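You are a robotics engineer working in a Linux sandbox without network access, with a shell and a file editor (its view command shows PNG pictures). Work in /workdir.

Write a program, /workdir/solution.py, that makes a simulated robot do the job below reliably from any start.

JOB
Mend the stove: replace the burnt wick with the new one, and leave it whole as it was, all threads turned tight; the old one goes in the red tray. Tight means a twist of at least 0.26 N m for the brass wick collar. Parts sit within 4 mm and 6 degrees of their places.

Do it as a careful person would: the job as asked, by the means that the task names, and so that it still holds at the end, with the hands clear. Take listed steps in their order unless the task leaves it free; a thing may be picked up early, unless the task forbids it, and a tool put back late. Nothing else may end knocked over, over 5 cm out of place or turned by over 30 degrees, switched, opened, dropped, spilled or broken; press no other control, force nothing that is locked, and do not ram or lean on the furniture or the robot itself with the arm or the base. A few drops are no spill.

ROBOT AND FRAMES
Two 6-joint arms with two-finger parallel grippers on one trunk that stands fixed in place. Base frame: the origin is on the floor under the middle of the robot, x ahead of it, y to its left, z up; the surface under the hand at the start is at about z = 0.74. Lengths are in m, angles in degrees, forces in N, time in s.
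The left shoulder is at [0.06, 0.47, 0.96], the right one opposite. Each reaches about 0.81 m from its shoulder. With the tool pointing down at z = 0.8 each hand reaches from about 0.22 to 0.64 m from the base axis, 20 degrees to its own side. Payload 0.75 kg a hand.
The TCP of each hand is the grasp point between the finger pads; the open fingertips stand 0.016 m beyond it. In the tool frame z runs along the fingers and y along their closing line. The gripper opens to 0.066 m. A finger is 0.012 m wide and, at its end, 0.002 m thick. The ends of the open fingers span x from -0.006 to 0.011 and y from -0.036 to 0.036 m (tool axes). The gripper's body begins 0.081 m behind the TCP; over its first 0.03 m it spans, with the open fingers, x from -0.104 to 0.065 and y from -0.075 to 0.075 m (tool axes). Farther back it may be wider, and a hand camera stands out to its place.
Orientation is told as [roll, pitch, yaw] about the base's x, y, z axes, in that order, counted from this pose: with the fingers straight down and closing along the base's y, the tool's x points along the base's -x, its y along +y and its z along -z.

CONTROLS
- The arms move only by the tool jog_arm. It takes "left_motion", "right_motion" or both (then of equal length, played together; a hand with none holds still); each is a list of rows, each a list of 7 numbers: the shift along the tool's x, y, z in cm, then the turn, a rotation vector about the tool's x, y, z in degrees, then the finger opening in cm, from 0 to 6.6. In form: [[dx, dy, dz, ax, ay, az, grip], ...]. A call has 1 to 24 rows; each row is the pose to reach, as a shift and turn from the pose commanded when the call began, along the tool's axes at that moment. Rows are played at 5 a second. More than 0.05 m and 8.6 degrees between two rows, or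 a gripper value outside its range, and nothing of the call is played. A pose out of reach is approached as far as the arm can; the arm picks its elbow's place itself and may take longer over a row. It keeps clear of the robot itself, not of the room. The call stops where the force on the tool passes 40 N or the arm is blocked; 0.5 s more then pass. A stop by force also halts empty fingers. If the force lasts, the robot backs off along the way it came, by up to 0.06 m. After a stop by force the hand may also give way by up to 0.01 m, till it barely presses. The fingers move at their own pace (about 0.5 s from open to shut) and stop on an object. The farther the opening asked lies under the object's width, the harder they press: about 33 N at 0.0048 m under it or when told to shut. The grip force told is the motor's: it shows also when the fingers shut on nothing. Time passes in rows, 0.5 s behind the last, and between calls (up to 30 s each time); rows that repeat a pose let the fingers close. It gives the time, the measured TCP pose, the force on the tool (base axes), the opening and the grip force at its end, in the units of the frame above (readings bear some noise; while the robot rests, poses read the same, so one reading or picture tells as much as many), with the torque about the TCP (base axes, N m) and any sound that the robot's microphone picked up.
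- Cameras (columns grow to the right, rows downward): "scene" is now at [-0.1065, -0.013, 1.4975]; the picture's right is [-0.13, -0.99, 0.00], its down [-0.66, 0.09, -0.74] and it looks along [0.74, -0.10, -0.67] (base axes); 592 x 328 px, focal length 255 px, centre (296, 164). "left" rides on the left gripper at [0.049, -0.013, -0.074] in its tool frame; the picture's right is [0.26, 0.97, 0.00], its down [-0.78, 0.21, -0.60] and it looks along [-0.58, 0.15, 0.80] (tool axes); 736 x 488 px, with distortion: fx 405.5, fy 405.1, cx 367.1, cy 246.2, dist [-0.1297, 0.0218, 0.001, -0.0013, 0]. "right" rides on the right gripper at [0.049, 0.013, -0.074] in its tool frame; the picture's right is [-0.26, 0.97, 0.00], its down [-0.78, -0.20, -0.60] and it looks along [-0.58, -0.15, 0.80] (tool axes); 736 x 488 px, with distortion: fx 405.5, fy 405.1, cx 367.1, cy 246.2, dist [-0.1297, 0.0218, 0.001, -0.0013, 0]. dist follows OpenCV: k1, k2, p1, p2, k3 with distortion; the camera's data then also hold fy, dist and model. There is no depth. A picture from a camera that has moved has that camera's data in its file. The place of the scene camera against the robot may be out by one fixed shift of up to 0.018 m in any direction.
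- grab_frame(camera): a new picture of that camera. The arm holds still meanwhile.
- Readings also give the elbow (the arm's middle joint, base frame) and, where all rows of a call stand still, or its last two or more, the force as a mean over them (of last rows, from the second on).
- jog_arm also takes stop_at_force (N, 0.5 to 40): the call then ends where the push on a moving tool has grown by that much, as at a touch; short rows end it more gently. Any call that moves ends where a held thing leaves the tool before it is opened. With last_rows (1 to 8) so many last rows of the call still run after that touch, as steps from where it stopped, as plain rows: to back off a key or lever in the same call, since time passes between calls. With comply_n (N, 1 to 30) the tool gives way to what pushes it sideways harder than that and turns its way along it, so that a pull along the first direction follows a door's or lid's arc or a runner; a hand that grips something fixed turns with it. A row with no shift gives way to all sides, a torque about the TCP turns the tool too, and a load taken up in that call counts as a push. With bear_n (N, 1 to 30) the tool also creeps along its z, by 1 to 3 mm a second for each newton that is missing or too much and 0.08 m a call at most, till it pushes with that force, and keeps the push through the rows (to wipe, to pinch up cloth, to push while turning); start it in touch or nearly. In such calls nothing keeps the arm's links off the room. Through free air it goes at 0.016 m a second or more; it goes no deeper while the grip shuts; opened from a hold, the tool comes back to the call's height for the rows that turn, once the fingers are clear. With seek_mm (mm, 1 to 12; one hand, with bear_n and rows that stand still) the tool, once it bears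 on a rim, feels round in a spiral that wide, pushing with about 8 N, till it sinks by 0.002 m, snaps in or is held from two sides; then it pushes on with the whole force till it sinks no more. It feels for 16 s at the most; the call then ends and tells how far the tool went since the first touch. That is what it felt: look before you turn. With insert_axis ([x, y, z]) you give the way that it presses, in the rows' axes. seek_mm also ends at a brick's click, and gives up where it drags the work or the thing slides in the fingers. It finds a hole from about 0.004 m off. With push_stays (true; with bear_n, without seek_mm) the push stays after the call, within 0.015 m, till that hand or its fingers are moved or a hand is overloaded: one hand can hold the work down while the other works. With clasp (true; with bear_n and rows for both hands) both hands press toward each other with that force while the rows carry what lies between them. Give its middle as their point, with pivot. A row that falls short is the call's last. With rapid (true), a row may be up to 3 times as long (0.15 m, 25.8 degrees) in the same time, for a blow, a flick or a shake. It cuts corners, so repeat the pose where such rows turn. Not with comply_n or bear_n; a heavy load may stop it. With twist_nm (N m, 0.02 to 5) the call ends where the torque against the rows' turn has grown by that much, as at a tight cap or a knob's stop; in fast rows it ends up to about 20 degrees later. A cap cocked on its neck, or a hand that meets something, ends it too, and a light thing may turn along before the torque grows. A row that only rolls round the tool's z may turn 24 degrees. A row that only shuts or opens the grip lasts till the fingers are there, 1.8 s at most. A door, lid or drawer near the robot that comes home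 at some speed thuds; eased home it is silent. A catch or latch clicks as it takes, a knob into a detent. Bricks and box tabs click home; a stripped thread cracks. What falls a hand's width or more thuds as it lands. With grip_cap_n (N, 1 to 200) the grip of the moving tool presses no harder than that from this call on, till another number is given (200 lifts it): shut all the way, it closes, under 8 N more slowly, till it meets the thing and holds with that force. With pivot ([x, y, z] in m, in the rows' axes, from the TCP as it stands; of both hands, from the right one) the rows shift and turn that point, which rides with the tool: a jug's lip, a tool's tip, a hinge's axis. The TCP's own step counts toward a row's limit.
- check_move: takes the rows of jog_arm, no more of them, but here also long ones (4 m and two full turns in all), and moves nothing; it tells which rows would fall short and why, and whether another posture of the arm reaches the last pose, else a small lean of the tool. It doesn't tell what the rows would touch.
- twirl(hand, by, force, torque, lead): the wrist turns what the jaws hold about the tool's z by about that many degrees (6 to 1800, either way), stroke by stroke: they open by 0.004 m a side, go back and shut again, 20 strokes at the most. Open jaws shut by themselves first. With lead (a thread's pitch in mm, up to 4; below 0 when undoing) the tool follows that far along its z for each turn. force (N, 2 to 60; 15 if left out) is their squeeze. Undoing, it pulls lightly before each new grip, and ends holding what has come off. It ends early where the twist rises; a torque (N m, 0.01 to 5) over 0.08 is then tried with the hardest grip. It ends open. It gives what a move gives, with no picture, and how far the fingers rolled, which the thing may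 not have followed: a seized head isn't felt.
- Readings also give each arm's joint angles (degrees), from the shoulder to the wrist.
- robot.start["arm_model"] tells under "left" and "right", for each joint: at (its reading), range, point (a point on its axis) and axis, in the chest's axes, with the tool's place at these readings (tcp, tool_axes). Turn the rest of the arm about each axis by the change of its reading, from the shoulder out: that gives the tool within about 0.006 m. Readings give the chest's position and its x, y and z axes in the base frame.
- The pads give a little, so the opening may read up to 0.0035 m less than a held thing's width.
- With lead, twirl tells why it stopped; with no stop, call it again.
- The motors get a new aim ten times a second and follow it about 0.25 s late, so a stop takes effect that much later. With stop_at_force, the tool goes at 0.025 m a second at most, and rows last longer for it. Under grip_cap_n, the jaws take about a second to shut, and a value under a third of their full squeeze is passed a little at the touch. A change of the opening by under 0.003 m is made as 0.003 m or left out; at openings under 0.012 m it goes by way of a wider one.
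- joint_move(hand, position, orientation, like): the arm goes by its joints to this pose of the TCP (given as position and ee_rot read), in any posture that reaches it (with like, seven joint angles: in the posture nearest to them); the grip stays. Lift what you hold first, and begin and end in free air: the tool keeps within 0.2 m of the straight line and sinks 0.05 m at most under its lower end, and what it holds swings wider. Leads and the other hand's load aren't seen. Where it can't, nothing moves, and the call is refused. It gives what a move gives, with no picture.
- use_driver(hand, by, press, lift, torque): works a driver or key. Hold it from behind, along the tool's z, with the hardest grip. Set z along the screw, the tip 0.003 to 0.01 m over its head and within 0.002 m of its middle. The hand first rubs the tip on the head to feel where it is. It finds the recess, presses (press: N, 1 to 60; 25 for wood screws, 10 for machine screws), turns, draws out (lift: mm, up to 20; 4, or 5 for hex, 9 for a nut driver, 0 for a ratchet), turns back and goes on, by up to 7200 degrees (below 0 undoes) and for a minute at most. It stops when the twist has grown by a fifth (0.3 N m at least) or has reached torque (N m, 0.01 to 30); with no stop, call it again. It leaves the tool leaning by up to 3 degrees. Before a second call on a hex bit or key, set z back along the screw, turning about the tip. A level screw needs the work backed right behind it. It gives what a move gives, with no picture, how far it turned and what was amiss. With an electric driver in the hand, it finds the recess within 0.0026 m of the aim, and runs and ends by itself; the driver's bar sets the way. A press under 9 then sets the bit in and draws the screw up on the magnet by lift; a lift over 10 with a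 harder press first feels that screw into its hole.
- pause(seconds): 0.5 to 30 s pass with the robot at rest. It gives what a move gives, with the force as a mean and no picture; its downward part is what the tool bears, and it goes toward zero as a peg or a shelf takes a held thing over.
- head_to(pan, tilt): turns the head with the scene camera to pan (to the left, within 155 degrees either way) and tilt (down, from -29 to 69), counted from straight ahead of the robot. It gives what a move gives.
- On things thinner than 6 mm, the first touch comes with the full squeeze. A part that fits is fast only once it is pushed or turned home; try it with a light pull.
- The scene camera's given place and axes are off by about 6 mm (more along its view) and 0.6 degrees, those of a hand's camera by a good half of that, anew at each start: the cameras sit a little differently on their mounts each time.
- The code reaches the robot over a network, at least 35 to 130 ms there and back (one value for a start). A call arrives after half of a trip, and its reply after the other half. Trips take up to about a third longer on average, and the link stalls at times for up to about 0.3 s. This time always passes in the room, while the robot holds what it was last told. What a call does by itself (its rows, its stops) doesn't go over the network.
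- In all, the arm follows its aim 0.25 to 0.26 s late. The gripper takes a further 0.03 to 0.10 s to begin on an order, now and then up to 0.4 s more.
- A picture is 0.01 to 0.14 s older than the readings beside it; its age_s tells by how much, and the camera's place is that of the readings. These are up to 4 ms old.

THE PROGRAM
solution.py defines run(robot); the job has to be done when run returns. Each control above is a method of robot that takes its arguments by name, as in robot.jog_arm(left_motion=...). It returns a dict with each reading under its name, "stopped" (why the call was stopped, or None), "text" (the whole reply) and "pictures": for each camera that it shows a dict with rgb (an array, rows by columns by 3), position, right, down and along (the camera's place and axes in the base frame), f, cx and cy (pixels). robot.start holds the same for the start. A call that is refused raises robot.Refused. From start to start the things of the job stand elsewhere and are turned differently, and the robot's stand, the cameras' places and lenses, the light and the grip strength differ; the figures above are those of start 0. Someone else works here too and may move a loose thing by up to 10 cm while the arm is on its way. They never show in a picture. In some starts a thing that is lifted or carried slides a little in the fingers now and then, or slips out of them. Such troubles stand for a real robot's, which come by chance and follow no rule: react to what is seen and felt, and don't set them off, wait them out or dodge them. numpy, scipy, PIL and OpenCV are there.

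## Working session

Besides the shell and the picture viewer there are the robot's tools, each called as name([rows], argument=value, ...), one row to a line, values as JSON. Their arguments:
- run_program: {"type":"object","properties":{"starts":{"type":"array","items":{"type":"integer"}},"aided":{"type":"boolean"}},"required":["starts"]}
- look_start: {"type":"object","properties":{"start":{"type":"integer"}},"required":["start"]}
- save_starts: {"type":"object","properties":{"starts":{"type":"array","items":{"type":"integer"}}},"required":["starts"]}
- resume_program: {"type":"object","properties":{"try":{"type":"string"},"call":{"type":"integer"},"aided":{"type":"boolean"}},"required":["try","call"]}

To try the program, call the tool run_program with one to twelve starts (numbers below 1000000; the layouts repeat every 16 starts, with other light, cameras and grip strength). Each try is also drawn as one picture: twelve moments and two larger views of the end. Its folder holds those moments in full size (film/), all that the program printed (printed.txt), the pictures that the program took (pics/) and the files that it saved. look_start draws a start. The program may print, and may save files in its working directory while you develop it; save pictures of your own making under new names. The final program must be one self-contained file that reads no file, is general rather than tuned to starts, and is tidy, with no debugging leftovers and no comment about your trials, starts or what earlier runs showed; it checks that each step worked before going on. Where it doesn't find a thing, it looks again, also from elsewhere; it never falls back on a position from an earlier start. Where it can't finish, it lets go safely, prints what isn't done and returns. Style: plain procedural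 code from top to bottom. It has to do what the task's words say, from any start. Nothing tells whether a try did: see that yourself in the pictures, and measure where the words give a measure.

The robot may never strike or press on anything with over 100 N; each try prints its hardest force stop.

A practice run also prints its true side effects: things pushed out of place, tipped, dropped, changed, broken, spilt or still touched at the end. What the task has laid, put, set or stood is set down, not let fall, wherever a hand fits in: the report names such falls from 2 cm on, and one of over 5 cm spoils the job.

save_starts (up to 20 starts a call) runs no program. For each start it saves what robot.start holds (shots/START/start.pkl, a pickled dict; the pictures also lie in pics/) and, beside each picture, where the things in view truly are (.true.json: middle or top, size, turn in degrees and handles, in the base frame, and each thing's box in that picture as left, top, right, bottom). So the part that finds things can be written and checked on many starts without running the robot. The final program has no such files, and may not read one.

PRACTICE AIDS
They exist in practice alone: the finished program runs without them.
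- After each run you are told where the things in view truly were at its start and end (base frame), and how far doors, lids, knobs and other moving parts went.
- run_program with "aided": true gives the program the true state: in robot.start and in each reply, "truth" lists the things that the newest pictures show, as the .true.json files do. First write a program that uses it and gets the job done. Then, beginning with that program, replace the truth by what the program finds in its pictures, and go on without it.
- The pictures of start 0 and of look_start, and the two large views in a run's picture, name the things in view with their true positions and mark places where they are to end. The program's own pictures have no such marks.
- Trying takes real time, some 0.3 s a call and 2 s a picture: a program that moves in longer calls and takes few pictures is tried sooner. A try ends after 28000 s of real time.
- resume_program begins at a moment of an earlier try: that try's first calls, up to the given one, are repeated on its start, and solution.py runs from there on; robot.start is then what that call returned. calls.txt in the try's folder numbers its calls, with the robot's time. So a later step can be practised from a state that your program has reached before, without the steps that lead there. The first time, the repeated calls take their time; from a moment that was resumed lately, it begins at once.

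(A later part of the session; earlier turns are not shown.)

```bash
cd /workdir && ls && wc -l src/*.py && cat src/10_head.py src/20_vis.py
```

```text
dev
pics
runs
shots
solution.py
src
start0
   32 src/10_head.py
  302 src/20_vis.py
  115 src/30_things.py
   43 src/40_kin.py
  283 src/50_move.py
  367 src/60_see.py
  290 src/70_carry.py
  191 src/80_job.py
 1623 total
"""Replaces the wick of a paraffin stove.

The stove and its parts are found by laying the edges of solid models on the camera pictures. The arm
is calibrated on the stove, and every grasp and every fit is aimed by a fresh look of the hand camera.
"""
import cv2
import numpy as np
from numpy.linalg import inv, norm
from scipy.ndimage import maximum_filter
from scipy.optimize import least_squares
from scipy.spatial import ConvexHull
from scipy.spatial.transform import Rotation


class Record:
    """A bundle of named values."""

    def __init__(self, **values):
        vars(self).update(values)


class Trouble(Exception):
    """A step that did not work and may be tried again."""


class GiveUp(Exception):
    """Something that keeps the job from being finished."""


world = Record()


# ---------------------------------------------------------------- poses

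def pose(position=(0, 0, 0), turn=(0, 0, 0)):
    """4x4 pose from a position and a rotation (matrix, or rotation vector in degrees)."""
    out = np.eye(4)
    turn = np.asarray(turn, float)
    out[:3, :3] = turn if turn.ndim == 2 else Rotation.from_rotvec(turn, degrees=True).as_matrix()
    out[:3, 3] = position
    return out


def apply(frame, points):
    return np.asarray(points, float) @ frame[:3, :3].T + frame[:3, 3]


def turn_of(frame):
    return Rotation.from_matrix(frame[:3, :3]).as_rotvec(degrees=True)


def unit(vectors):
    return vectors / (norm(vectors, axis=-1, keepdims=True) + 1e-12)


def raised(frame, height):
    return pose((0, 0, height)) @ frame


def spun(frame, degrees):
    return frame @ pose(turn=(0, 0, degrees))


def tilt_of(frame):
    return np.degrees(np.arccos(np.clip(frame[2, 2], -1, 1)))


def bearing(vector):
    return np.degrees(np.arctan2(vector[1], vector[0]))


def toward(degrees):
    return np.array([np.cos(np.radians(degrees)), np.sin(np.radians(degrees)), 0])


def gap_between(frame, goal):
    """Shift (m) and turn (degrees) that take frame to goal, in the base's axes."""
    return goal[:3, 3] - frame[:3, 3], turn_of(goal @ inv(frame))


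# ---------------------------------------------------------------- solids

COLOURS = dict(table=(135, 135, 135), green=(78, 145, 112), cream=(200, 190, 160), black=(26, 26, 28),
               brass=(165, 120, 40), steel=(125, 125, 128), iron=(95, 88, 85), white=(250, 245, 235),
               red=(150, 25, 20), brown=(85, 50, 30), pit=(20, 18, 15), unknown=(np.nan,) * 3)


def turned(*profile, at=np.eye(4)):
    """Solid of revolution from (radius mm, height mm, colour of the face up to the next point)."""
    points = np.array([p[:2] for p in profile], float) / 1000
    step, level = np.diff(points, axis=0), (points[:, 1].min() + points[:, 1].max()) / 2
    return dict(at=at, points=points, normals=unit(np.c_[step[:, 1], -step[:, 0]]),
                middle=(0, 0, level), size=norm(points - (0, level), axis=1).max(),
                colours=np.array([COLOURS[p[2]] for p in profile[:-1]], float))


def hull(corners, colour, at=np.eye(4)):
    """Convex solid from its corners in mm."""
    shape = ConvexHull(np.array(corners, float) / 1000)
    edges = sorted(tuple(np.intersect1d(shape.simplices[a], shape.simplices[b]))
                   for a in range(len(shape.simplices)) for b in shape.neighbors[a]
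                   if a < b and shape.equations[a, :3] @ shape.equations[b, :3] < 0.99)
    middle = shape.points.mean(0)
    return dict(at=at, planes=np.unique(shape.equations.round(7), axis=0), edges=shape.points[np.array(edges)],
                middle=middle, size=norm(shape.points - middle, axis=1).max(), colour=np.array(COLOURS[colour], float))


def box(xs, ys, zs, colour, at=np.eye(4)):
    return hull([(x, y, z) for x in xs for y in ys for z in zs], colour, at)


def moved(frame, solids):
    return [dict(solid, at=frame @ solid['at']) for solid in solids]


def hit_turned(solid, eye, rays):
    """Depth, normal and colour where rays meet a solid of revolution, in its own frame."""
    (r0, z0), (r1, z1) = solid['points'][:-1].T, solid['points'][1:].T
    dx, dy, dz = rays.T[:, :, None]
    flat = np.abs(z1 - z0) < 1e-6
    slope = (r1 - r0) / np.where(flat, 1, z1 - z0)
    reach = r0 + slope * (eye[2] - z0)
    a = dx * dx + dy * dy - (slope * dz) ** 2
    b = eye[0] * dx + eye[1] * dy - reach * slope * dz
    c = eye[0] ** 2 + eye[1] ** 2 - reach ** 2
    with np.errstate(invalid='ignore', divide='ignore'):
        root = np.sqrt(b * b - a * c)
        depths = np.full(a.shape, np.inf)
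        for t in ((-b - root) / a, (-b + root) / a):
            z = eye[2] + t * dz
            depths = np.where(~flat & (t > 0) & (t < depths) & ((z - z0) * (z - z1) <= 0), t, depths)
        t = (z0 - eye[2]) / dz
        r = np.hypot(eye[0] + t * dx, eye[1] + t * dy)
        depths = np.where(flat & (t > 0) & ((r - r0) * (r - r1) <= 0), t, depths)
    face, depth = depths.argmin(1), depths.min(1)
    outward = unit((eye + np.minimum(depth, 9)[:, None] * rays)[:, :2])
    normals = solid['normals'][face]
    return depth, np.c_[outward * normals[:, :1], normals[:, 1]], solid['colours'][face]


def hit_hull(solid, eye, rays):
    """Depth, normal and colour where rays meet a convex solid, in its own frame."""
    planes = solid['planes']
    rate = rays @ planes[:, :3].T
    t = -(planes[:, :3] @ eye + planes[:, 3]) / np.where(np.abs(rate) < 1e-9, 1e-9, rate)
    entries = np.where(rate < 0, t, -np.inf)
    enter, leave = entries.max(1), np.where(rate >= 0, t, np.inf).min(1)
    depth = np.where((enter < leave) & (leave > 0), np.maximum(enter, 0), np.inf)
    return depth, planes[entries.argmax(1), :3], np.tile(solid['colour'], (len(rays), 1))


def cast(solids, rays, up):
    """Depth and shaded colour seen along rays; solids, rays and up are in the camera's frame."""
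    depth = np.full(len(rays), np.inf)
    colour = np.tile(np.array(COLOURS['table'], float), (len(rays), 1))
    directions = unit(rays)
    for solid in solids:
        axes, middle = solid['at'][:3, :3], apply(solid['at'], solid['middle'])
        near = np.flatnonzero(middle @ middle - (directions @ middle) ** 2 < solid['size'] ** 2)
        if len(near):
            hit = hit_turned if 'points' in solid else hit_hull
            d, normals, c = hit(solid, -solid['at'][:3, 3] @ axes, rays[near] @ axes)
            nearer = d < depth[near]
            depth[near[nearer]] = d[nearer]
            colour[near[nearer]] = (c * (0.65 + 0.35 * (normals @ (up @ axes)))[:, None])[nearer]
    return depth, colour


def edge_points(solid, spacing):
    """Points and tangents on a solid's creases and outline, about `spacing` radians of view apart."""
    frame = solid['at']
    eye = -frame[:3, 3] @ frame[:3, :3]
    points, tangents, lines = [], [], list(solid.get('edges', []))
    if 'points' in solid:
        for r, z in dict.fromkeys(map(tuple, solid['points'])):
            if r > 0:
                count = int(np.clip(2 * np.pi * r / (spacing * norm(eye - (0, 0, z))), 16, 200))
                angle = np.arange(count) * 2 * np.pi / count
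                points.append(np.c_[r * np.cos(angle), r * np.sin(angle), np.full(count, z)])
                tangents.append(np.c_[-np.sin(angle), np.cos(angle), np.zeros(count)])
        for (r0, z0), (r1, z1), (nr, nz) in zip(solid['points'], solid['points'][1:], solid['normals']):
            cosine = (nr * r0 + nz * (z0 - eye[2])) / (nr * norm(eye[:2]) + 1e-12)
            if abs(cosine) < 1:
                for angle in np.arctan2(eye[1], eye[0]) + np.array([-1, 1]) * np.arccos(cosine):
                    lines.append(np.array([[r * np.cos(angle), r * np.sin(angle), z] for r, z in ((r0, z0), (r1, z1))]))
    for a, b in lines:
        across = norm(np.cross(unit(a - eye), unit(b - eye)))
        count = int(round(across / spacing))
        if count:
            points.append(a + (b - a) * ((np.arange(count) + 0.5) / count)[:, None])
            tangents.append(np.tile(unit(b - a), (count, 1)))
    if not points:
        return np.zeros((0, 3)), np.zeros((0, 3))
    return apply(frame, np.vstack(points)), np.vstack(tangents) @ frame[:3, :3].T


# ---------------------------------------------------------------- pictures

OPPONENT = np.array([[1 / 3, 1 / 3, 1 / 3], [-1.2, 1.2, 0], [0.6, 0.6, -1.2]])


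def prepare(picture):
    """Adds the lens data and colour gradients that edge fitting needs."""
    rgb = np.asarray(picture['rgb'], np.float32)
    view = dict(rgb=rgb, focal=np.array([picture['f'], picture.get('fy', picture['f'])]),
                centre=np.array([picture['cx'], picture['cy']]), dist=np.array(picture.get('dist', np.zeros(5)), float))
    light = cv2.GaussianBlur(rgb.mean(2), (0, 0), 8)[..., None] + 0.25 * np.percentile(rgb, 75)
    for name, blur in (('fine', 0.9), ('coarse', 2.2)):
        smooth = cv2.GaussianBlur(rgb, (0, 0), blur) @ OPPONENT.T.astype(np.float32)
        view[name] = [g * (2.5 * blur + 1) / light for g in np.gradient(smooth, axis=(1, 0))]
    return view


def project(view, points):
    xy = points[..., :2] / np.maximum(points[..., 2:], 1e-3)
    x, y = xy[..., 0], xy[..., 1]
    k1, k2, p1, p2, k3 = view['dist']
    rr = np.minimum(x * x + y * y, 2.5)
    radial = 1 + rr * (k1 + rr * (k2 + rr * k3))
    bent = np.stack([x * radial + 2 * p1 * x * y + p2 * (rr + 2 * x * x),
                     y * radial + 2 * p2 * x * y + p1 * (rr + 2 * y * y)], -1)
    return bent * view['focal'] + view['centre']


def in_picture(view, pixels, margin=3):
    height, width = view['rgb'].shape[:2]
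    return ((pixels > margin) & (pixels < np.array([width, height]) - 1 - margin)).all(-1)


def visible_edges(view, solids, others, up, gap=7):
    """The edge points of solids that should show: 3D point, normal in the picture, expected colour step."""
    found = [edge_points(solid, gap / view['focal'][0]) for solid in solids]
    points, tangents = (np.vstack(part) for part in zip(*found))
    pixels = project(view, points)
    keep = in_picture(view, pixels) & (points[:, 2] > 0.02)
    points, tangents, pixels = points[keep], tangents[keep], pixels[keep]
    normals = unit(project(view, points + 1e-4 * tangents) - pixels) @ [[0, 1], [-1, 0]]
    rays = points / points[:, 2:]
    aside = np.c_[normals * np.minimum(1.2 / view['focal'], 0.0012 / points[:, 2:]), np.zeros(len(points))]
    keep = cast(solids + others, rays, up)[0] > points[:, 2] - 0.0015
    points, normals, rays, aside = points[keep], normals[keep], rays[keep], aside[keep]
    colour = cast(solids + others, np.vstack([rays + aside, rays - aside]), up)[1].reshape(2, -1, 3)
    step = (colour[0] - colour[1]) @ OPPONENT.T / (colour.mean((0, 2)) + 35)[:, None]
    keep = norm(step, axis=1) > 0.2
    return points[keep], normals[keep], unit(step[keep])


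def response(view, scale, pixels, normals, steps):
    """How strongly the picture shows the expected colour step across each edge point (rows) at its pixels."""
    x, y = np.ascontiguousarray(np.moveaxis(pixels, -1, 0), np.float32)
    gx, gy = ((cv2.remap(g, x, y, cv2.INTER_LINEAR) * steps[:, None]).sum(-1) for g in view[scale])
    across = gx * normals[:, :1] + gy * normals[:, 1:]
    along = gy * normals[:, :1] - gx * normals[:, 1:]
    return across - 0.7 * np.abs(along)


def freedoms(frame, shifts, turns):
    """One-sigma displacements (m, degrees) along and about a frame's axes, as twists."""
    axes, origin = frame[:3, :3].T, frame[:3, 3]
    twists = [np.r_[s * axis, 0, 0, 0] for s, axis in zip(np.broadcast_to(shifts, 3), axes) if s]
    twists += [np.radians(s) * np.r_[np.cross(origin, axis), axis]
               for s, axis in zip(np.broadcast_to(turns, 3), axes) if s]
    return np.array(twists).reshape(-1, 6)


def displacement(free, amounts, pivot):
    """The rigid motion that these amounts of the freedoms make, exact at the pivot."""
    twist = amounts @ free
    turn = Rotation.from_rotvec(twist[3:]).as_matrix()
    return pose(pivot + twist[:3] + np.cross(twist[3:], pivot) - turn @ pivot, turn)


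def image_motion(view, points, free):
    """Pixels that each point moves per unit of each freedom."""
    shifted = points + 1e-3 * (free[:, None, :3] + np.cross(free[:, None, 3:], points))
    return np.moveaxis(project(view, shifted) - project(view, points), 0, -1) * 1e3


def refine(view, solids, others, up, free, pivot, amounts, reaches):
    """Pulls the model's edges onto the picture's; gives the amounts, the share that matched and its count."""
    share, count, spread = 0.0, 0, np.eye(len(free))
    for reach in reaches:
        motion = displacement(free, amounts, pivot)
        points, normals, steps = visible_edges(view, moved(motion, solids), others, up)
        if len(points) < 8:
            return amounts, 0.0, 0, spread
        offsets = np.linspace(-reach, reach, 2 * int(max(2 * reach, 6)) + 1)
        pixels = project(view, points)
        profile = response(view, 'coarse' if reach > 7 else 'fine',
                           pixels[:, None] + offsets[:, None] * normals[:, None], normals, steps)
        peaks = np.where((profile[:, 1:-1] >= profile[:, :-2]) & (profile[:, 1:-1] > profile[:, 2:]), profile[:, 1:-1], 0)
        best = (np.sqrt(np.maximum(peaks, 0)) * np.exp(-0.5 * (offsets[1:-1] / reach) ** 2)).argmax(1)
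        rows = np.arange(len(points))
        before, at, after = (profile[rows, best + k] for k in range(3))
        between = np.clip(0.5 * (before - after) / np.minimum(before - 2 * at + after, -1e-6), -1, 1)
        miss = offsets[best + 1] + between * (offsets[1] - offsets[0])
        strength = np.clip((peaks[rows, best] - 0.03) / 0.15, 0, 1)
        slopes = np.einsum('nak,na->nk', image_motion(view, points, free), normals)
        change, width = np.zeros(len(free)), max(0.6, reach / 4)
        for _ in range(6):
            weights = strength / (1 + ((miss - slopes @ change) / width) ** 2) ** 2 / (2 * width) ** 2
            spread = inv(slopes.T @ (weights[:, None] * slopes) + np.eye(len(free)))
            change = spread @ (slopes.T @ (weights * miss) - amounts)
        amounts = amounts + change
        matched = strength * np.exp(-0.5 * ((miss - slopes @ change) / 1.0) ** 2)
        share, count = matched.mean(), matched.sum()
    return amounts, share, count, spread


def fit(view, solids, others, up, free, pivot, tries=3):
    """The displacement within the freedoms that lays the solids on the picture (all in the camera's frame)."""
    points, normals, steps = visible_edges(view, solids, others, up)
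    if len(points) < 8:
        return dict(motion=np.eye(4), share=0.0, count=0, amounts=np.zeros(len(free)))
    pick = np.linspace(0, len(points) - 1, min(len(points), 250)).astype(int)
    points, normals, steps = points[pick], normals[pick], steps[pick]
    slopes = image_motion(view, points, free)
    drift = slopes.mean(0)
    scatter = drift @ drift.T + np.eye(2)
    span = np.clip(3 * np.sqrt(np.diag(scatter)), 3, 110)
    grid = np.stack(np.meshgrid(*(np.arange(-(s // 3), s // 3 + 1) * 3 for s in span)), -1)
    shifts = grid.reshape(-1, 2)
    guesses = shifts @ inv(scatter) @ drift
    pixels = project(view, points)[:, None] + np.einsum('nak,gk->nga', slopes, guesses)
    scores = np.tanh(response(view, 'coarse', pixels, normals, steps) / 0.2).mean(0)
    scores = (scores - 0.004 * (guesses ** 2).sum(1)).reshape(grid.shape[:2])
    tops = np.flatnonzero(scores == maximum_filter(scores, 3))
    results = [refine(view, solids, others, up, free, pivot, guesses[k], (10, 7, 4))
               for k in tops[np.argsort(-scores.ravel()[tops])][:tries]]
    amounts = max(results, key=lambda r: r[1] - 0.002 * r[0] @ r[0])[0]
    amounts, share, count, spread = refine(view, solids, others, up, free, pivot, amounts, (5, 3, 2.5, 2))
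    return dict(motion=displacement(free, amounts, pivot), share=share, count=count, amounts=amounts, spread=spread)
```

```bash
cd /workdir && cat src/30_things.py src/40_kin.py
```

```text
# ---------------------------------------------------------------- the things of the job

# Shapes are in mm, with z up from the tank's foot as the stove stands whole.
TANK = [turned((80, 9, 'green'), (86, 12, 'cream'), (86, 16, 'green'), (85, 17, 'green'), (85, 45, 'green'),
               (81.3, 52, 'green'), (74, 55, 'green'), (63.7, 55, 'green'), (63.7, 63, 'green'), (0, 63)),
        turned((0, 105.3, 'brass'), (10.8, 105.3, 'brass'), (10.8, 109.3, 'brass'), (0, 109.3),
               at=pose((0, 0, 0.0384), (0, -90, 0))),
        turned((0, -7.5, 'brass'), (11.8, -7.5, 'brass'), (11.8, 0, 'brass'), (0, 0),
               at=pose(turn=(0, 0, -55.2)) @ pose((-0.0983, 0, 0.0467), (0, -60, 0)))]
TUBE = [turned((25.4, 63, 'brass'), (25.4, 73.3, 'brass'), (24, 75, 'brass'), (15.3, 75, 'brass'),
               (15.3, 115.3, 'brass'), (12.7, 118, 'brass'), (10, 118, 'brass'), (8.4, 116.5, 'pit'),
               (8.4, 90, 'pit'), (0, 90))]
OLD_WICK = [turned((23.6, 75, 'steel'), (23.6, 80.3, 'steel'), (19.8, 80.3, 'brown'), (19.8, 111.3, 'black'),
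                   (19.8, 121, 'black'), (16.3, 121, 'black'), (16.3, 75, 'steel'), (23.6, 75))]
NEW_WICK = [turned((23.6, 75, 'iron'), (23.6, 80.3, 'steel'), (19.9, 80.3, 'white'), (19.9, 121, 'white'),
                   (16.3, 121, 'iron'), (16.3, 75, 'steel'), (23.6, 75))]
COLLAR = [turned((29, 64, 'brass'), (29, 85, 'brass'), (24.2, 85.8, 'brass'), (24.2, 115, 'brass'),
                 (20.9, 115, 'brown'), (20.9, 82, 'brown'), (26, 82, 'brown'), (26, 64, 'brass'), (29, 64))]
SPREADER = [turned((0, 100.3, 'iron'), (7.4, 100.3, 'iron'), (7.4, 118, 'iron'), (13.4, 118, 'black'),
                   (13.4, 131, 'iron'), (22.5, 131, 'iron'), (22.5, 138, 'iron'), (12, 139.4, 'iron'), (0, 140))]
CONE = [turned((40, 63, 'steel'), (29, 120, 'steel'), (29.1, 145.3, 'steel'), (17.8, 145.3, 'pit'),
               (17.8, 143, 'pit'), (27, 143, 'pit'), (27, 120, 'pit'), (38, 63, 'steel'), (40, 63))]
CHIMNEY = [turned((69.1, 56, 'green'), (69.1, 61.2, 'cream'), (69.1, 141.6, 'green'), (69.1, 146.2, 'cream'),
                  (69.1, 152, 'cream'), (37, 152, 'black'), (37, 163, 'black'), (33.5, 163, 'unknown'),
                  (33.5, 150, 'unknown'), (0, 150))] + [
    box((-6.8, 6.8), (side * 66, side * 101.1), (107, 126.7), 'black') for side in (1, -1)]
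PLATE = [turned((38.4, 152, 'green'), (82, 152, 'green'), (82, 172, 'green'), (76.1, 172, 'unknown'),
                (76.1, 159.4, 'unknown'), (72, 159.4, 'green'), (38.4, 159.4, 'green'), (38.4, 152))]
REST = [turned((75.6, 159, 'black'), (75.6, 165.4, 'black'), (65, 165.4, 'black'), (65, 159))] + [
    box((19.3, 74.2), (-3.8, 3.8), (165.4, 186.4), 'black', pose(turn=(0, 0, 45 + 90 * k))) for k in range(4)]
TRAY = [hull([(sx * (half - cut), sy * (half - 6 + cut), z) for half, z in ((51, 0), (55, 30)) for cut in (0, 6)
              for sx in (1, -1) for sy in (1, -1)], 'red')]


def new_thing(name, solids, foot, top, radius, period=0, floor=0):
    """A thing with its frame in the middle of its foot; it looks the same after `period` degrees (0: round)."""
    return Record(name=name, solids=moved(pose((0, 0, -foot / 1000)), solids), seat=foot / 1000,
                  height=(top - foot) / 1000, radius=radius / 1000, period=period, floor=floor / 1000,
                  frame=np.eye(4), known=False, fallen=False, on=None, guide=None)


def new_part(thing, guide, entry, height, width, opening, out=0, spin=0, squeeze=200, leans=(10, 20, 30, 38, 45)):
    """Adds how a part is fitted and held.

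    `guide` centres it on the stove, from `entry` mm above its seat on. The fingers take it at `height`,
    `out` mm from its axis, where it is `width` mm thick; `spin` turns them from closing across the radius.
    """
    vars(thing).update(guide=guide, entry=entry / 1000, grip_height=height / 1000 - thing.seat, out=out / 1000,
                       width=width / 1000, opening=opening, spin=spin, squeeze=squeeze, leans=leans)
    return thing


def describe_things():
    w = world
    w.tank = new_thing('tank', TANK, 0, 63, 110, period=360)
    w.tube = new_thing('wick tube', TUBE, 63, 118, 26)
    w.tray = new_thing('red tray', TRAY, 0, 30, 74, period=90, floor=4)
    w.old_wick = new_part(new_thing('burnt wick', OLD_WICK, 75, 121, 24), w.tank, 43, 113, 38.6, 5.8, squeeze=20)
    w.new_wick = new_part(new_thing('new wick', NEW_WICK, 75, 121, 24), w.tank, 43, 113, 38.6, 5.8, squeeze=20)
    w.collar = new_part(new_thing('wick collar', COLLAR, 64, 115, 29), w.tank, 39, 106, 46.3, 6.4,
                        leans=(0, 10, 20, 30, 38, 45))
    w.spreader = new_part(new_thing('flame spreader', SPREADER, 100.3, 140, 23), w.tank, 18, 139, 43.7, 6.2)
    w.cone = new_part(new_thing('burner cone', CONE, 63, 145.3, 40), w.tank, 20, 140, 56.6, 6.6, squeeze=20,
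                      leans=(15, 25, 35, 45))
    w.chimney = new_part(new_thing('chimney', CHIMNEY, 56, 163, 102, period=180), w.tank, 7, 169, 3.6, 3.0,
                         out=35, spin=-90, leans=(0,))
    w.plate = new_part(new_thing('top plate', PLATE, 152, 172, 82), w.chimney, 11, 177, 4.8, 3.0,
                       out=79, spin=-90, leans=(0,))
    w.rest = new_part(new_thing('pan rest', REST, 159, 187, 75, period=90), w.plate, 13, 184, 7.7, 3.0,
                      out=32, leans=(0, 10, 20))
    w.covers = [w.spreader, w.cone, w.chimney, w.plate, w.rest]
    w.things = [w.tank, w.tube, w.tray, w.old_wick, w.new_wick, w.collar] + w.covers
    for part in [w.tube, w.old_wick, w.collar] + w.covers:
        part.on, part.frame, part.known = part.guide or w.tank, pose((0, 0, part.seat)), True


def root(thing):
    """The thing at the bottom of the pile that a thing belongs to."""
    return thing if thing.on is None else root(thing.on)


def pile(thing):
    """A thing and all that rests on it."""
    return [thing] + [rider for other in world.things if other.on is thing for rider in pile(other)]


def pile_solids(thing):
    return [solid for other in pile(thing) for solid in moved(inv(thing.frame) @ other.frame, other.solids)]


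def shift_pile(thing, frame):
    """Notes a new pose for a thing, taking along what rests on it."""
    motion = frame @ inv(thing.frame)
    for other in pile(thing):
        other.frame = motion @ other.frame


def middle_of(thing):
    return apply(thing.frame, (0, 0, thing.height / 2))


def extent(thing, frame):
    """The upright cylinder round a thing in this pose: x, y, radius, bottom and top."""
    x, y, z = apply(frame, (0, 0, thing.height / 2))
    along, across = abs(frame[2, 2]), norm(frame[:2, 2])
    half = along * thing.height / 2 + across * thing.radius
    return x, y, np.hypot(thing.radius, across * thing.height / 2), z - half, z + half


def placed_things(without=()):
    """The things whose places are known and that are in no hand."""
    held = [arm.held for arm in world.arms.values()]
    return [thing for thing in world.things if root(thing).known and thing not in held and thing not in without]


# ---------------------------------------------------------------- arm model

STRAIGHT_ELBOW = 13.0


def arm_chain(start, hand):
    """The six joints' axes and the tool's pose at one set of joint angles, in the base frame."""
    model = start['arm_model'][hand]
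    chest = pose(start['chest position'], Rotation.from_matrix(np.transpose(start['chest axes'])).as_matrix())
    real = [k for k, axis in enumerate(model['axis']) if norm(axis) > 0.5]
    tcp = pose(model['tcp'], Rotation.from_matrix(np.transpose(model['tool_axes'])).as_matrix())
    return dict(real=real, at=np.array(model['at'])[real], range=np.array(model['range'])[real],
                points=apply(chest, np.array(model['point'])[real]),
                axes=unit(np.array(model['axis'])[real]) @ chest[:3, :3].T, tool=chest @ tcp)


def forward(chain, angles):
    """The tool's pose at these joint angles, with each joint's point and axis there."""
    turns = Rotation.from_rotvec(chain['axes'] * (angles - chain['at'])[:, None], degrees=True).as_matrix()
    frame, points, axes = np.eye(4), [], []
    for point, axis, turn in zip(chain['points'], chain['axes'], turns):
        points.append(apply(frame, point))
        axes.append(frame[:3, :3] @ axis)
        frame = frame @ pose(point - turn @ point, turn)
    return frame @ chain['tool'], np.array(points), np.array(axes)


def inverse(chain, goal, angles):
    """Joint angles near the given ones that put the tool at goal; None if there are none."""
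    angles = np.array(angles, float)
    for _ in range(30):
        frame, points, axes = forward(chain, angles)
        shift, turn = gap_between(frame, goal)
        if norm(shift) < 2e-5 and norm(turn) < 0.01:
            return angles
        slopes = np.c_[np.cross(axes, frame[:3, 3] - points), 0.2 * axes].T
        step = np.degrees(np.linalg.solve(slopes.T @ slopes + 1e-6 * np.eye(6),
                                          slopes.T @ np.r_[shift, 0.2 * np.radians(turn)]))
        angles += step * min(1, 15 / np.abs(step).max())
        angles[2] = max(angles[2], STRAIGHT_ELBOW)
    return None
```

```bash
cd /workdir && cat src/50_move.py
```

```text
# ---------------------------------------------------------------- moving

DOWN = np.diag([-1.0, 1.0, -1.0])                           # the tool's axes with the fingers straight down
FRICTION = np.array([0.30, 0.65, 0.35, 0.12, 0.15, 0.15])   # degrees by which a moving joint trails its command
SAG = np.array([0, 2.1, 1.7, 1.5, 1.5, 0])                  # degrees that a joint gives per metre of lever
SAG_FORCE = 10.0                                            # the load (N) at the tool that would give as much
OPEN = 6.6
CLEARANCE = 0.02


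def read_pose(reply, hand):
    turn = Rotation.from_euler('xyz', reply[hand + '_ee_rot'], degrees=True).as_matrix()
    return pose(reply[hand + '_position'], turn @ DOWN)


def camera_pose(picture):
    axes = np.transpose([picture['right'], picture['down'], picture['along']])
    return pose(picture['position'], Rotation.from_matrix(axes).as_matrix())


def new_arm(start, hand):
    side = 1 if hand == 'left' else -1
    mount = inv(read_pose(start, hand)) @ camera_pose(start['pictures'][hand])
    mount[:3, 3] = 0.0486, -0.013 * side, -0.0743
    arm = Record(name=hand, side=side, chain=arm_chain(start, hand), mount=mount, offsets=np.zeros(6),
                 shift=np.zeros(3), calibrated=False, resting=False, opening=OPEN, held=None, grip=None)
    take_reading(arm, start)
    rebase(arm)
    return arm


def take_reading(arm, reply):
    """Notes the joint angles (refined by the finer pose reading), the finger gap and the torque."""
    angles = np.array(reply[arm.name + '_joint angles'])[arm.chain['real']]
    frame, points, axes = forward(arm.chain, angles)
    shift, turn = gap_between(frame, read_pose(reply, arm.name))
    slopes = np.c_[np.cross(axes, frame[:3, 3] - points), 0.5 * axes].T
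    arm.angles = angles + np.degrees(np.linalg.solve(slopes.T @ slopes + 0.2 * np.eye(6),
                                                     slopes.T @ np.r_[shift, 0.5 * np.radians(turn)]))
    arm.gap = reply[arm.name + '_finger_gap']
    arm.force = np.array(reply[arm.name + '_force'])
    arm.torque = np.array(reply[arm.name + '_ft_torque'])
    if arm.held:
        arm.held.frame = tool(arm) @ inv(arm.grip)


def call(control, **arguments):
    """Uses a control of the robot and notes the readings of its reply."""
    try:
        reply = getattr(world.robot, control)(**arguments)
    except world.robot.Refused as refusal:
        raise Trouble(f'{control} was refused: {refusal}')
    for arm in world.arms.values():
        take_reading(arm, reply)
    return reply


def sag(arm, angles):
    """Degrees by which each joint's command has to lead it against gravity, less what it is to push down."""
    frame, points, axes = forward(arm.chain, angles)
    levers = (np.cross(frame[:3, 3] - points, [0, 0, 1.0]) * axes).sum(1)
    return levers * SAG * (1 - arm.push / SAG_FORCE) + arm.trim


def rebase(arm):
    """After a move that the robot ended by itself, takes the command to be where the arm rests."""
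    arm.trim, arm.push = np.zeros(6), 0
    arm.command = arm.angles + sag(arm, arm.angles)
    arm.aim = arm.angles.copy()


def tool_at(arm, angles):
    return pose(arm.shift) @ forward(arm.chain, angles + arm.offsets)[0]


def tool(arm):
    """Where the tool truly is, by the calibrated arm model."""
    return tool_at(arm, arm.angles)


def shoulder(arm):
    return arm.chain['points'][1]


def heading_to(arm, place):
    return bearing(place - shoulder(arm))


def hand_pose(position, yaw=0.0, lean=0.0, spin=0.0):
    """Tool pose with the fingers leaning forward by `lean` toward the heading `yaw`, spun about themselves."""
    return pose(position, Rotation.from_euler('ZYZ', [yaw, -lean, spin], degrees=True).as_matrix() @ DOWN)


def angles_for(arm, goal, near):
    """The joint readings near these that put the tool at goal, or None if it is out of comfortable reach."""
    angles = inverse(arm.chain, pose(-arm.shift) @ goal, near + arm.offsets)
    if angles is None:
        return None
    angles = angles - arm.offsets
    low, high = arm.chain['range'].T
    inside = np.all((angles > low + 3) & (angles < high - 3))
    return angles if inside and angles[2] > STRAIGHT_ELBOW + 6 and 8 < angles[4] < 119 else None


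def posture(arm, goal):
    """Joint readings for goal with the elbow up and the wrist bent down, or None."""
    if norm(apply(goal, (0, 0, -0.2)) - shoulder(arm)) > 0.63:
        return None
    seed = np.array([-arm.side * heading_to(arm, apply(goal, (0, 0, -0.2))), 25, 70, 0, 70, 0.0])
    frame, _, axes = forward(arm.chain, seed)
    seed[5] = gap_between(frame, goal)[1] @ axes[5]
    return angles_for(arm, goal, seed)


def reachable(arm, goal):
    """Whether the tool gets there with some millimetres to spare."""
    spare = 0.004 * toward(heading_to(arm, goal[:3, 3]))
    return posture(arm, goal) is not None and posture(arm, pose(spare) @ goal) is not None


def row_count(frame, goal, step):
    """How many rows of `step` metres, or of a turn to match, lie between two poses."""
    shift, turn = gap_between(frame, goal)
    return max(norm(shift) / step, norm(turn) / min(8, 280 * step))


def play(arm, commands, **options):
    """Sends joint commands as rows of jog_arm; gives why the robot stopped them, if it did."""
    queue = [arm.command]
    for angles in commands:
        count = row_count(forward(arm.chain, queue[-1])[0], forward(arm.chain, angles)[0], 0.045)
        queue.extend(np.linspace(queue[-1], angles, int(count) + 2)[1:])
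    arm.resting = False
    for first in range(1, len(queue), 24):
        chunk = queue[first:first + 24]
        origin = inv(forward(arm.chain, arm.command)[0])
        steps = [origin @ forward(arm.chain, angles)[0] for angles in chunk]
        rows = [np.r_[100 * step[:3, 3], turn_of(step), arm.opening].tolist() for step in steps]
        reply = call('jog_arm', **{arm.name + '_motion': rows}, **options)
        arm.command = chunk[-1]
        stopped = reply['stopped'] or any('out of reach' in key for key in reply)
        if stopped:
            rebase(arm)
        check_hold(arm)
        if stopped:
            return stopped
    return None


def check_hold(arm):
    if arm.held and arm.gap < arm.held.width / 2:
        part, arm.held = arm.held, None
        part.known, part.fallen = False, True
        raise Trouble(f'the {part.name} slipped out of the fingers')


def follow(arm, path, **options):
    """Plays a joint path, leading each joint by its friction, and leaves the command mid-way in the dead band."""
    ways = np.clip(np.diff(np.vstack([arm.angles, path[1:]]), axis=0) / 0.08, -1, 1)
    commands = [angles + sag(arm, angles) + FRICTION * way for angles, way in zip(path[1:], ways)]
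    rest = path[-1] + sag(arm, path[-1])
    commands += [rest + FRICTION * np.where(ways[-1] < 0, -1, 1) * k for k in (1, 1, -0.9, -0.9, 0)]
    arm.aim = path[-1]
    return play(arm, commands, **options)


def settle(arm, within):
    """Corrects the command till the tool is within so many metres of its aim."""
    for _ in range(5):
        shift, turn = gap_between(tool(arm), tool_at(arm, arm.aim))
        if norm(shift) + 0.05 * np.radians(norm(turn)) < within:
            return
        arm.trim = np.clip(arm.trim + 0.8 * (arm.aim - arm.angles), -4, 4)
        if follow(arm, np.array([arm.aim, arm.aim])):
            return


def move(arm, *goals, step=0.01, **options):
    """Straight moves of the tool through the goals, `step` metres a row; gives why they were stopped."""
    path = [arm.aim]
    for goal in goals:
        here = tool_at(arm, path[-1])
        shift, turn = gap_between(here, goal)
        count = int(row_count(here, goal, step)) + 1
        for k in np.arange(1, count + 1) / count:
            axes = pose(turn=k * turn)[:3, :3] @ here[:3, :3]
            path.append(angles_for(arm, pose(here[:3, 3] + k * shift, axes), path[-1]))
            if path[-1] is None:
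                raise Trouble(f'the {arm.name} hand cannot reach {np.round(goal[:3, 3], 3)}')
    return follow(arm, np.array(path), **options)


def press(arm, force):
    """Pushes straight down with about so many newtons, till told otherwise."""
    arm.push = force
    play(arm, [arm.aim + sag(arm, arm.aim)] * 2)


def roll(arm, degrees, step=22.0, **options):
    """Turns the wrist alone, anticlockwise seen from behind the hand; gives why it was stopped."""
    count = int(abs(degrees) / step) + 1
    for first in range(0, count, 22):
        turns = degrees / count * np.arange(1, min(count - first, 22) + 1)
        rows = [[0, 0, 0, 0, 0, -turn, arm.opening] for turn in np.r_[turns, turns[-1], turns[-1]]]
        stopped = call('jog_arm', **{arm.name + '_motion': rows}, **options)['stopped']
        arm.command, arm.aim = (angles + [0, 0, 0, 0, 0, arm.side * turns[-1]] for angles in (arm.command, arm.aim))
        if stopped:
            rebase(arm)
            return stopped
    return None


def set_fingers(arm, opening, force=200):
    arm.opening = opening
    play(arm, [arm.command] * 4, grip_cap_n=force)


def shortfall(arm, angles, obstacles, margin, load=None):
    """How far the arm at these angles, with its load (part, grip), must rise to clear table and obstacles."""
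    frame, joints, _ = forward(arm.chain, angles + arm.offsets)
    frame, joints = pose(arm.shift) @ frame, joints + arm.shift
    half = max(arm.opening / 200, arm.gap / 2)
    balls = np.array([ball for side in (1, -1) for ball in (
        (0.003, side * half, 0.009, 0.008), (0.003, side * (half + 0.008), -0.02, 0.015),
        (0.003, side * (half + 0.014), -0.055, 0.025), (0, side * 0.05, -0.11, 0.033),
        (0.044, side * 0.015, -0.09, 0.022), (-0.08, side * 0.025, -0.105, 0.026))] + [(0, 0, -0.16, 0.045)])
    centres = np.vstack([apply(frame, balls[:, :3]), np.linspace(joints[2], joints[4], 5)])
    radii = np.r_[balls[:, 3], [0.04] * 5]
    discs = np.c_[centres[:, :2], radii, centres[:, 2] - radii]
    if load:
        discs = np.vstack([discs, extent(load[0], frame @ inv(load[1]))[:4]])
    floor = np.full(len(discs), world.table)
    for x, y, radius, _, top in obstacles:
        over = np.hypot(discs[:, 0] - x, discs[:, 1] - y) < discs[:, 2] + radius + margin
        floor[over] = np.maximum(floor[over], top)
    return (floor + margin - discs[:, 3]).max()


def obstacles(without=()):
    return [extent(thing, thing.frame) for thing in placed_things(without)]


def travel(arm, goal):
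    """Swings the arm to goal, clear of all known things; a load is kept as low as they allow."""
    end = posture(arm, goal)
    if end is None:
        raise Trouble(f'the {arm.name} hand cannot reach {np.round(goal[:3, 3], 3)}')
    path, around = np.linspace(arm.aim, end, 30), obstacles()
    load = (arm.held, arm.grip) if arm.held else None
    for sweep in range(3):
        places = np.array([tool_at(arm, angles)[:3, 3] for angles in path])
        rise = np.array([shortfall(arm, angles, around, CLEARANCE - 0.002, load) for angles in path])
        sinks = np.r_[False, [bool(load) and sweep == 0] * (len(path) - 2), False]
        needed = places[:, 2] + np.where(sinks, rise + 0.005, np.maximum(rise, 0))
        wanted = (needed - norm(places[:, None, :2] - places[:, :2], axis=2)).max(1)
        wanted = wanted if load else np.maximum(wanted, places[:, 2])
        swing = np.degrees((wanted - places[:, 2]) / norm((places - shoulder(arm))[:, :2], axis=1))
        path = path + np.outer(swing, [0, -1, 0, 0, 1, 0])
        path[:, 4] = np.clip(path[:, 4], 10, max(118, arm.aim[4]))
    path = np.vstack([arm.aim, path, end])
    frames = [tool_at(arm, angles) for angles in path]
    way = np.cumsum([0] + [row_count(a, b, 0.025 if load else 0.036) + 1e-6 for a, b in zip(frames, frames[1:])])
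    pace = np.minimum(1, 0.4 * (1 + np.minimum(np.arange(int(way[-1]) + 3), np.arange(int(way[-1]) + 3)[::-1])))
    marks = np.cumsum(np.r_[0, pace]) / pace.sum() * way[-1]
    if follow(arm, np.transpose([np.interp(marks, way, joint) for joint in path.T])):
        raise Trouble(f'the {arm.name} arm was stopped on its way')


def go_to_rest(arm):
    """Brings an empty hand to its own side, high up and out of the head camera's view of the table."""
    if not arm.resting:
        arm.opening = OPEN
        travel(arm, hand_pose(shoulder(arm) + (0.30, 0.03 * arm.side, 0.09), 0, 12))
        arm.resting = True


def take_turn(arm):
    """Gets the other arm out of this one's way."""
    for other in world.arms.values():
        if other is not arm:
            go_to_rest(other)
```

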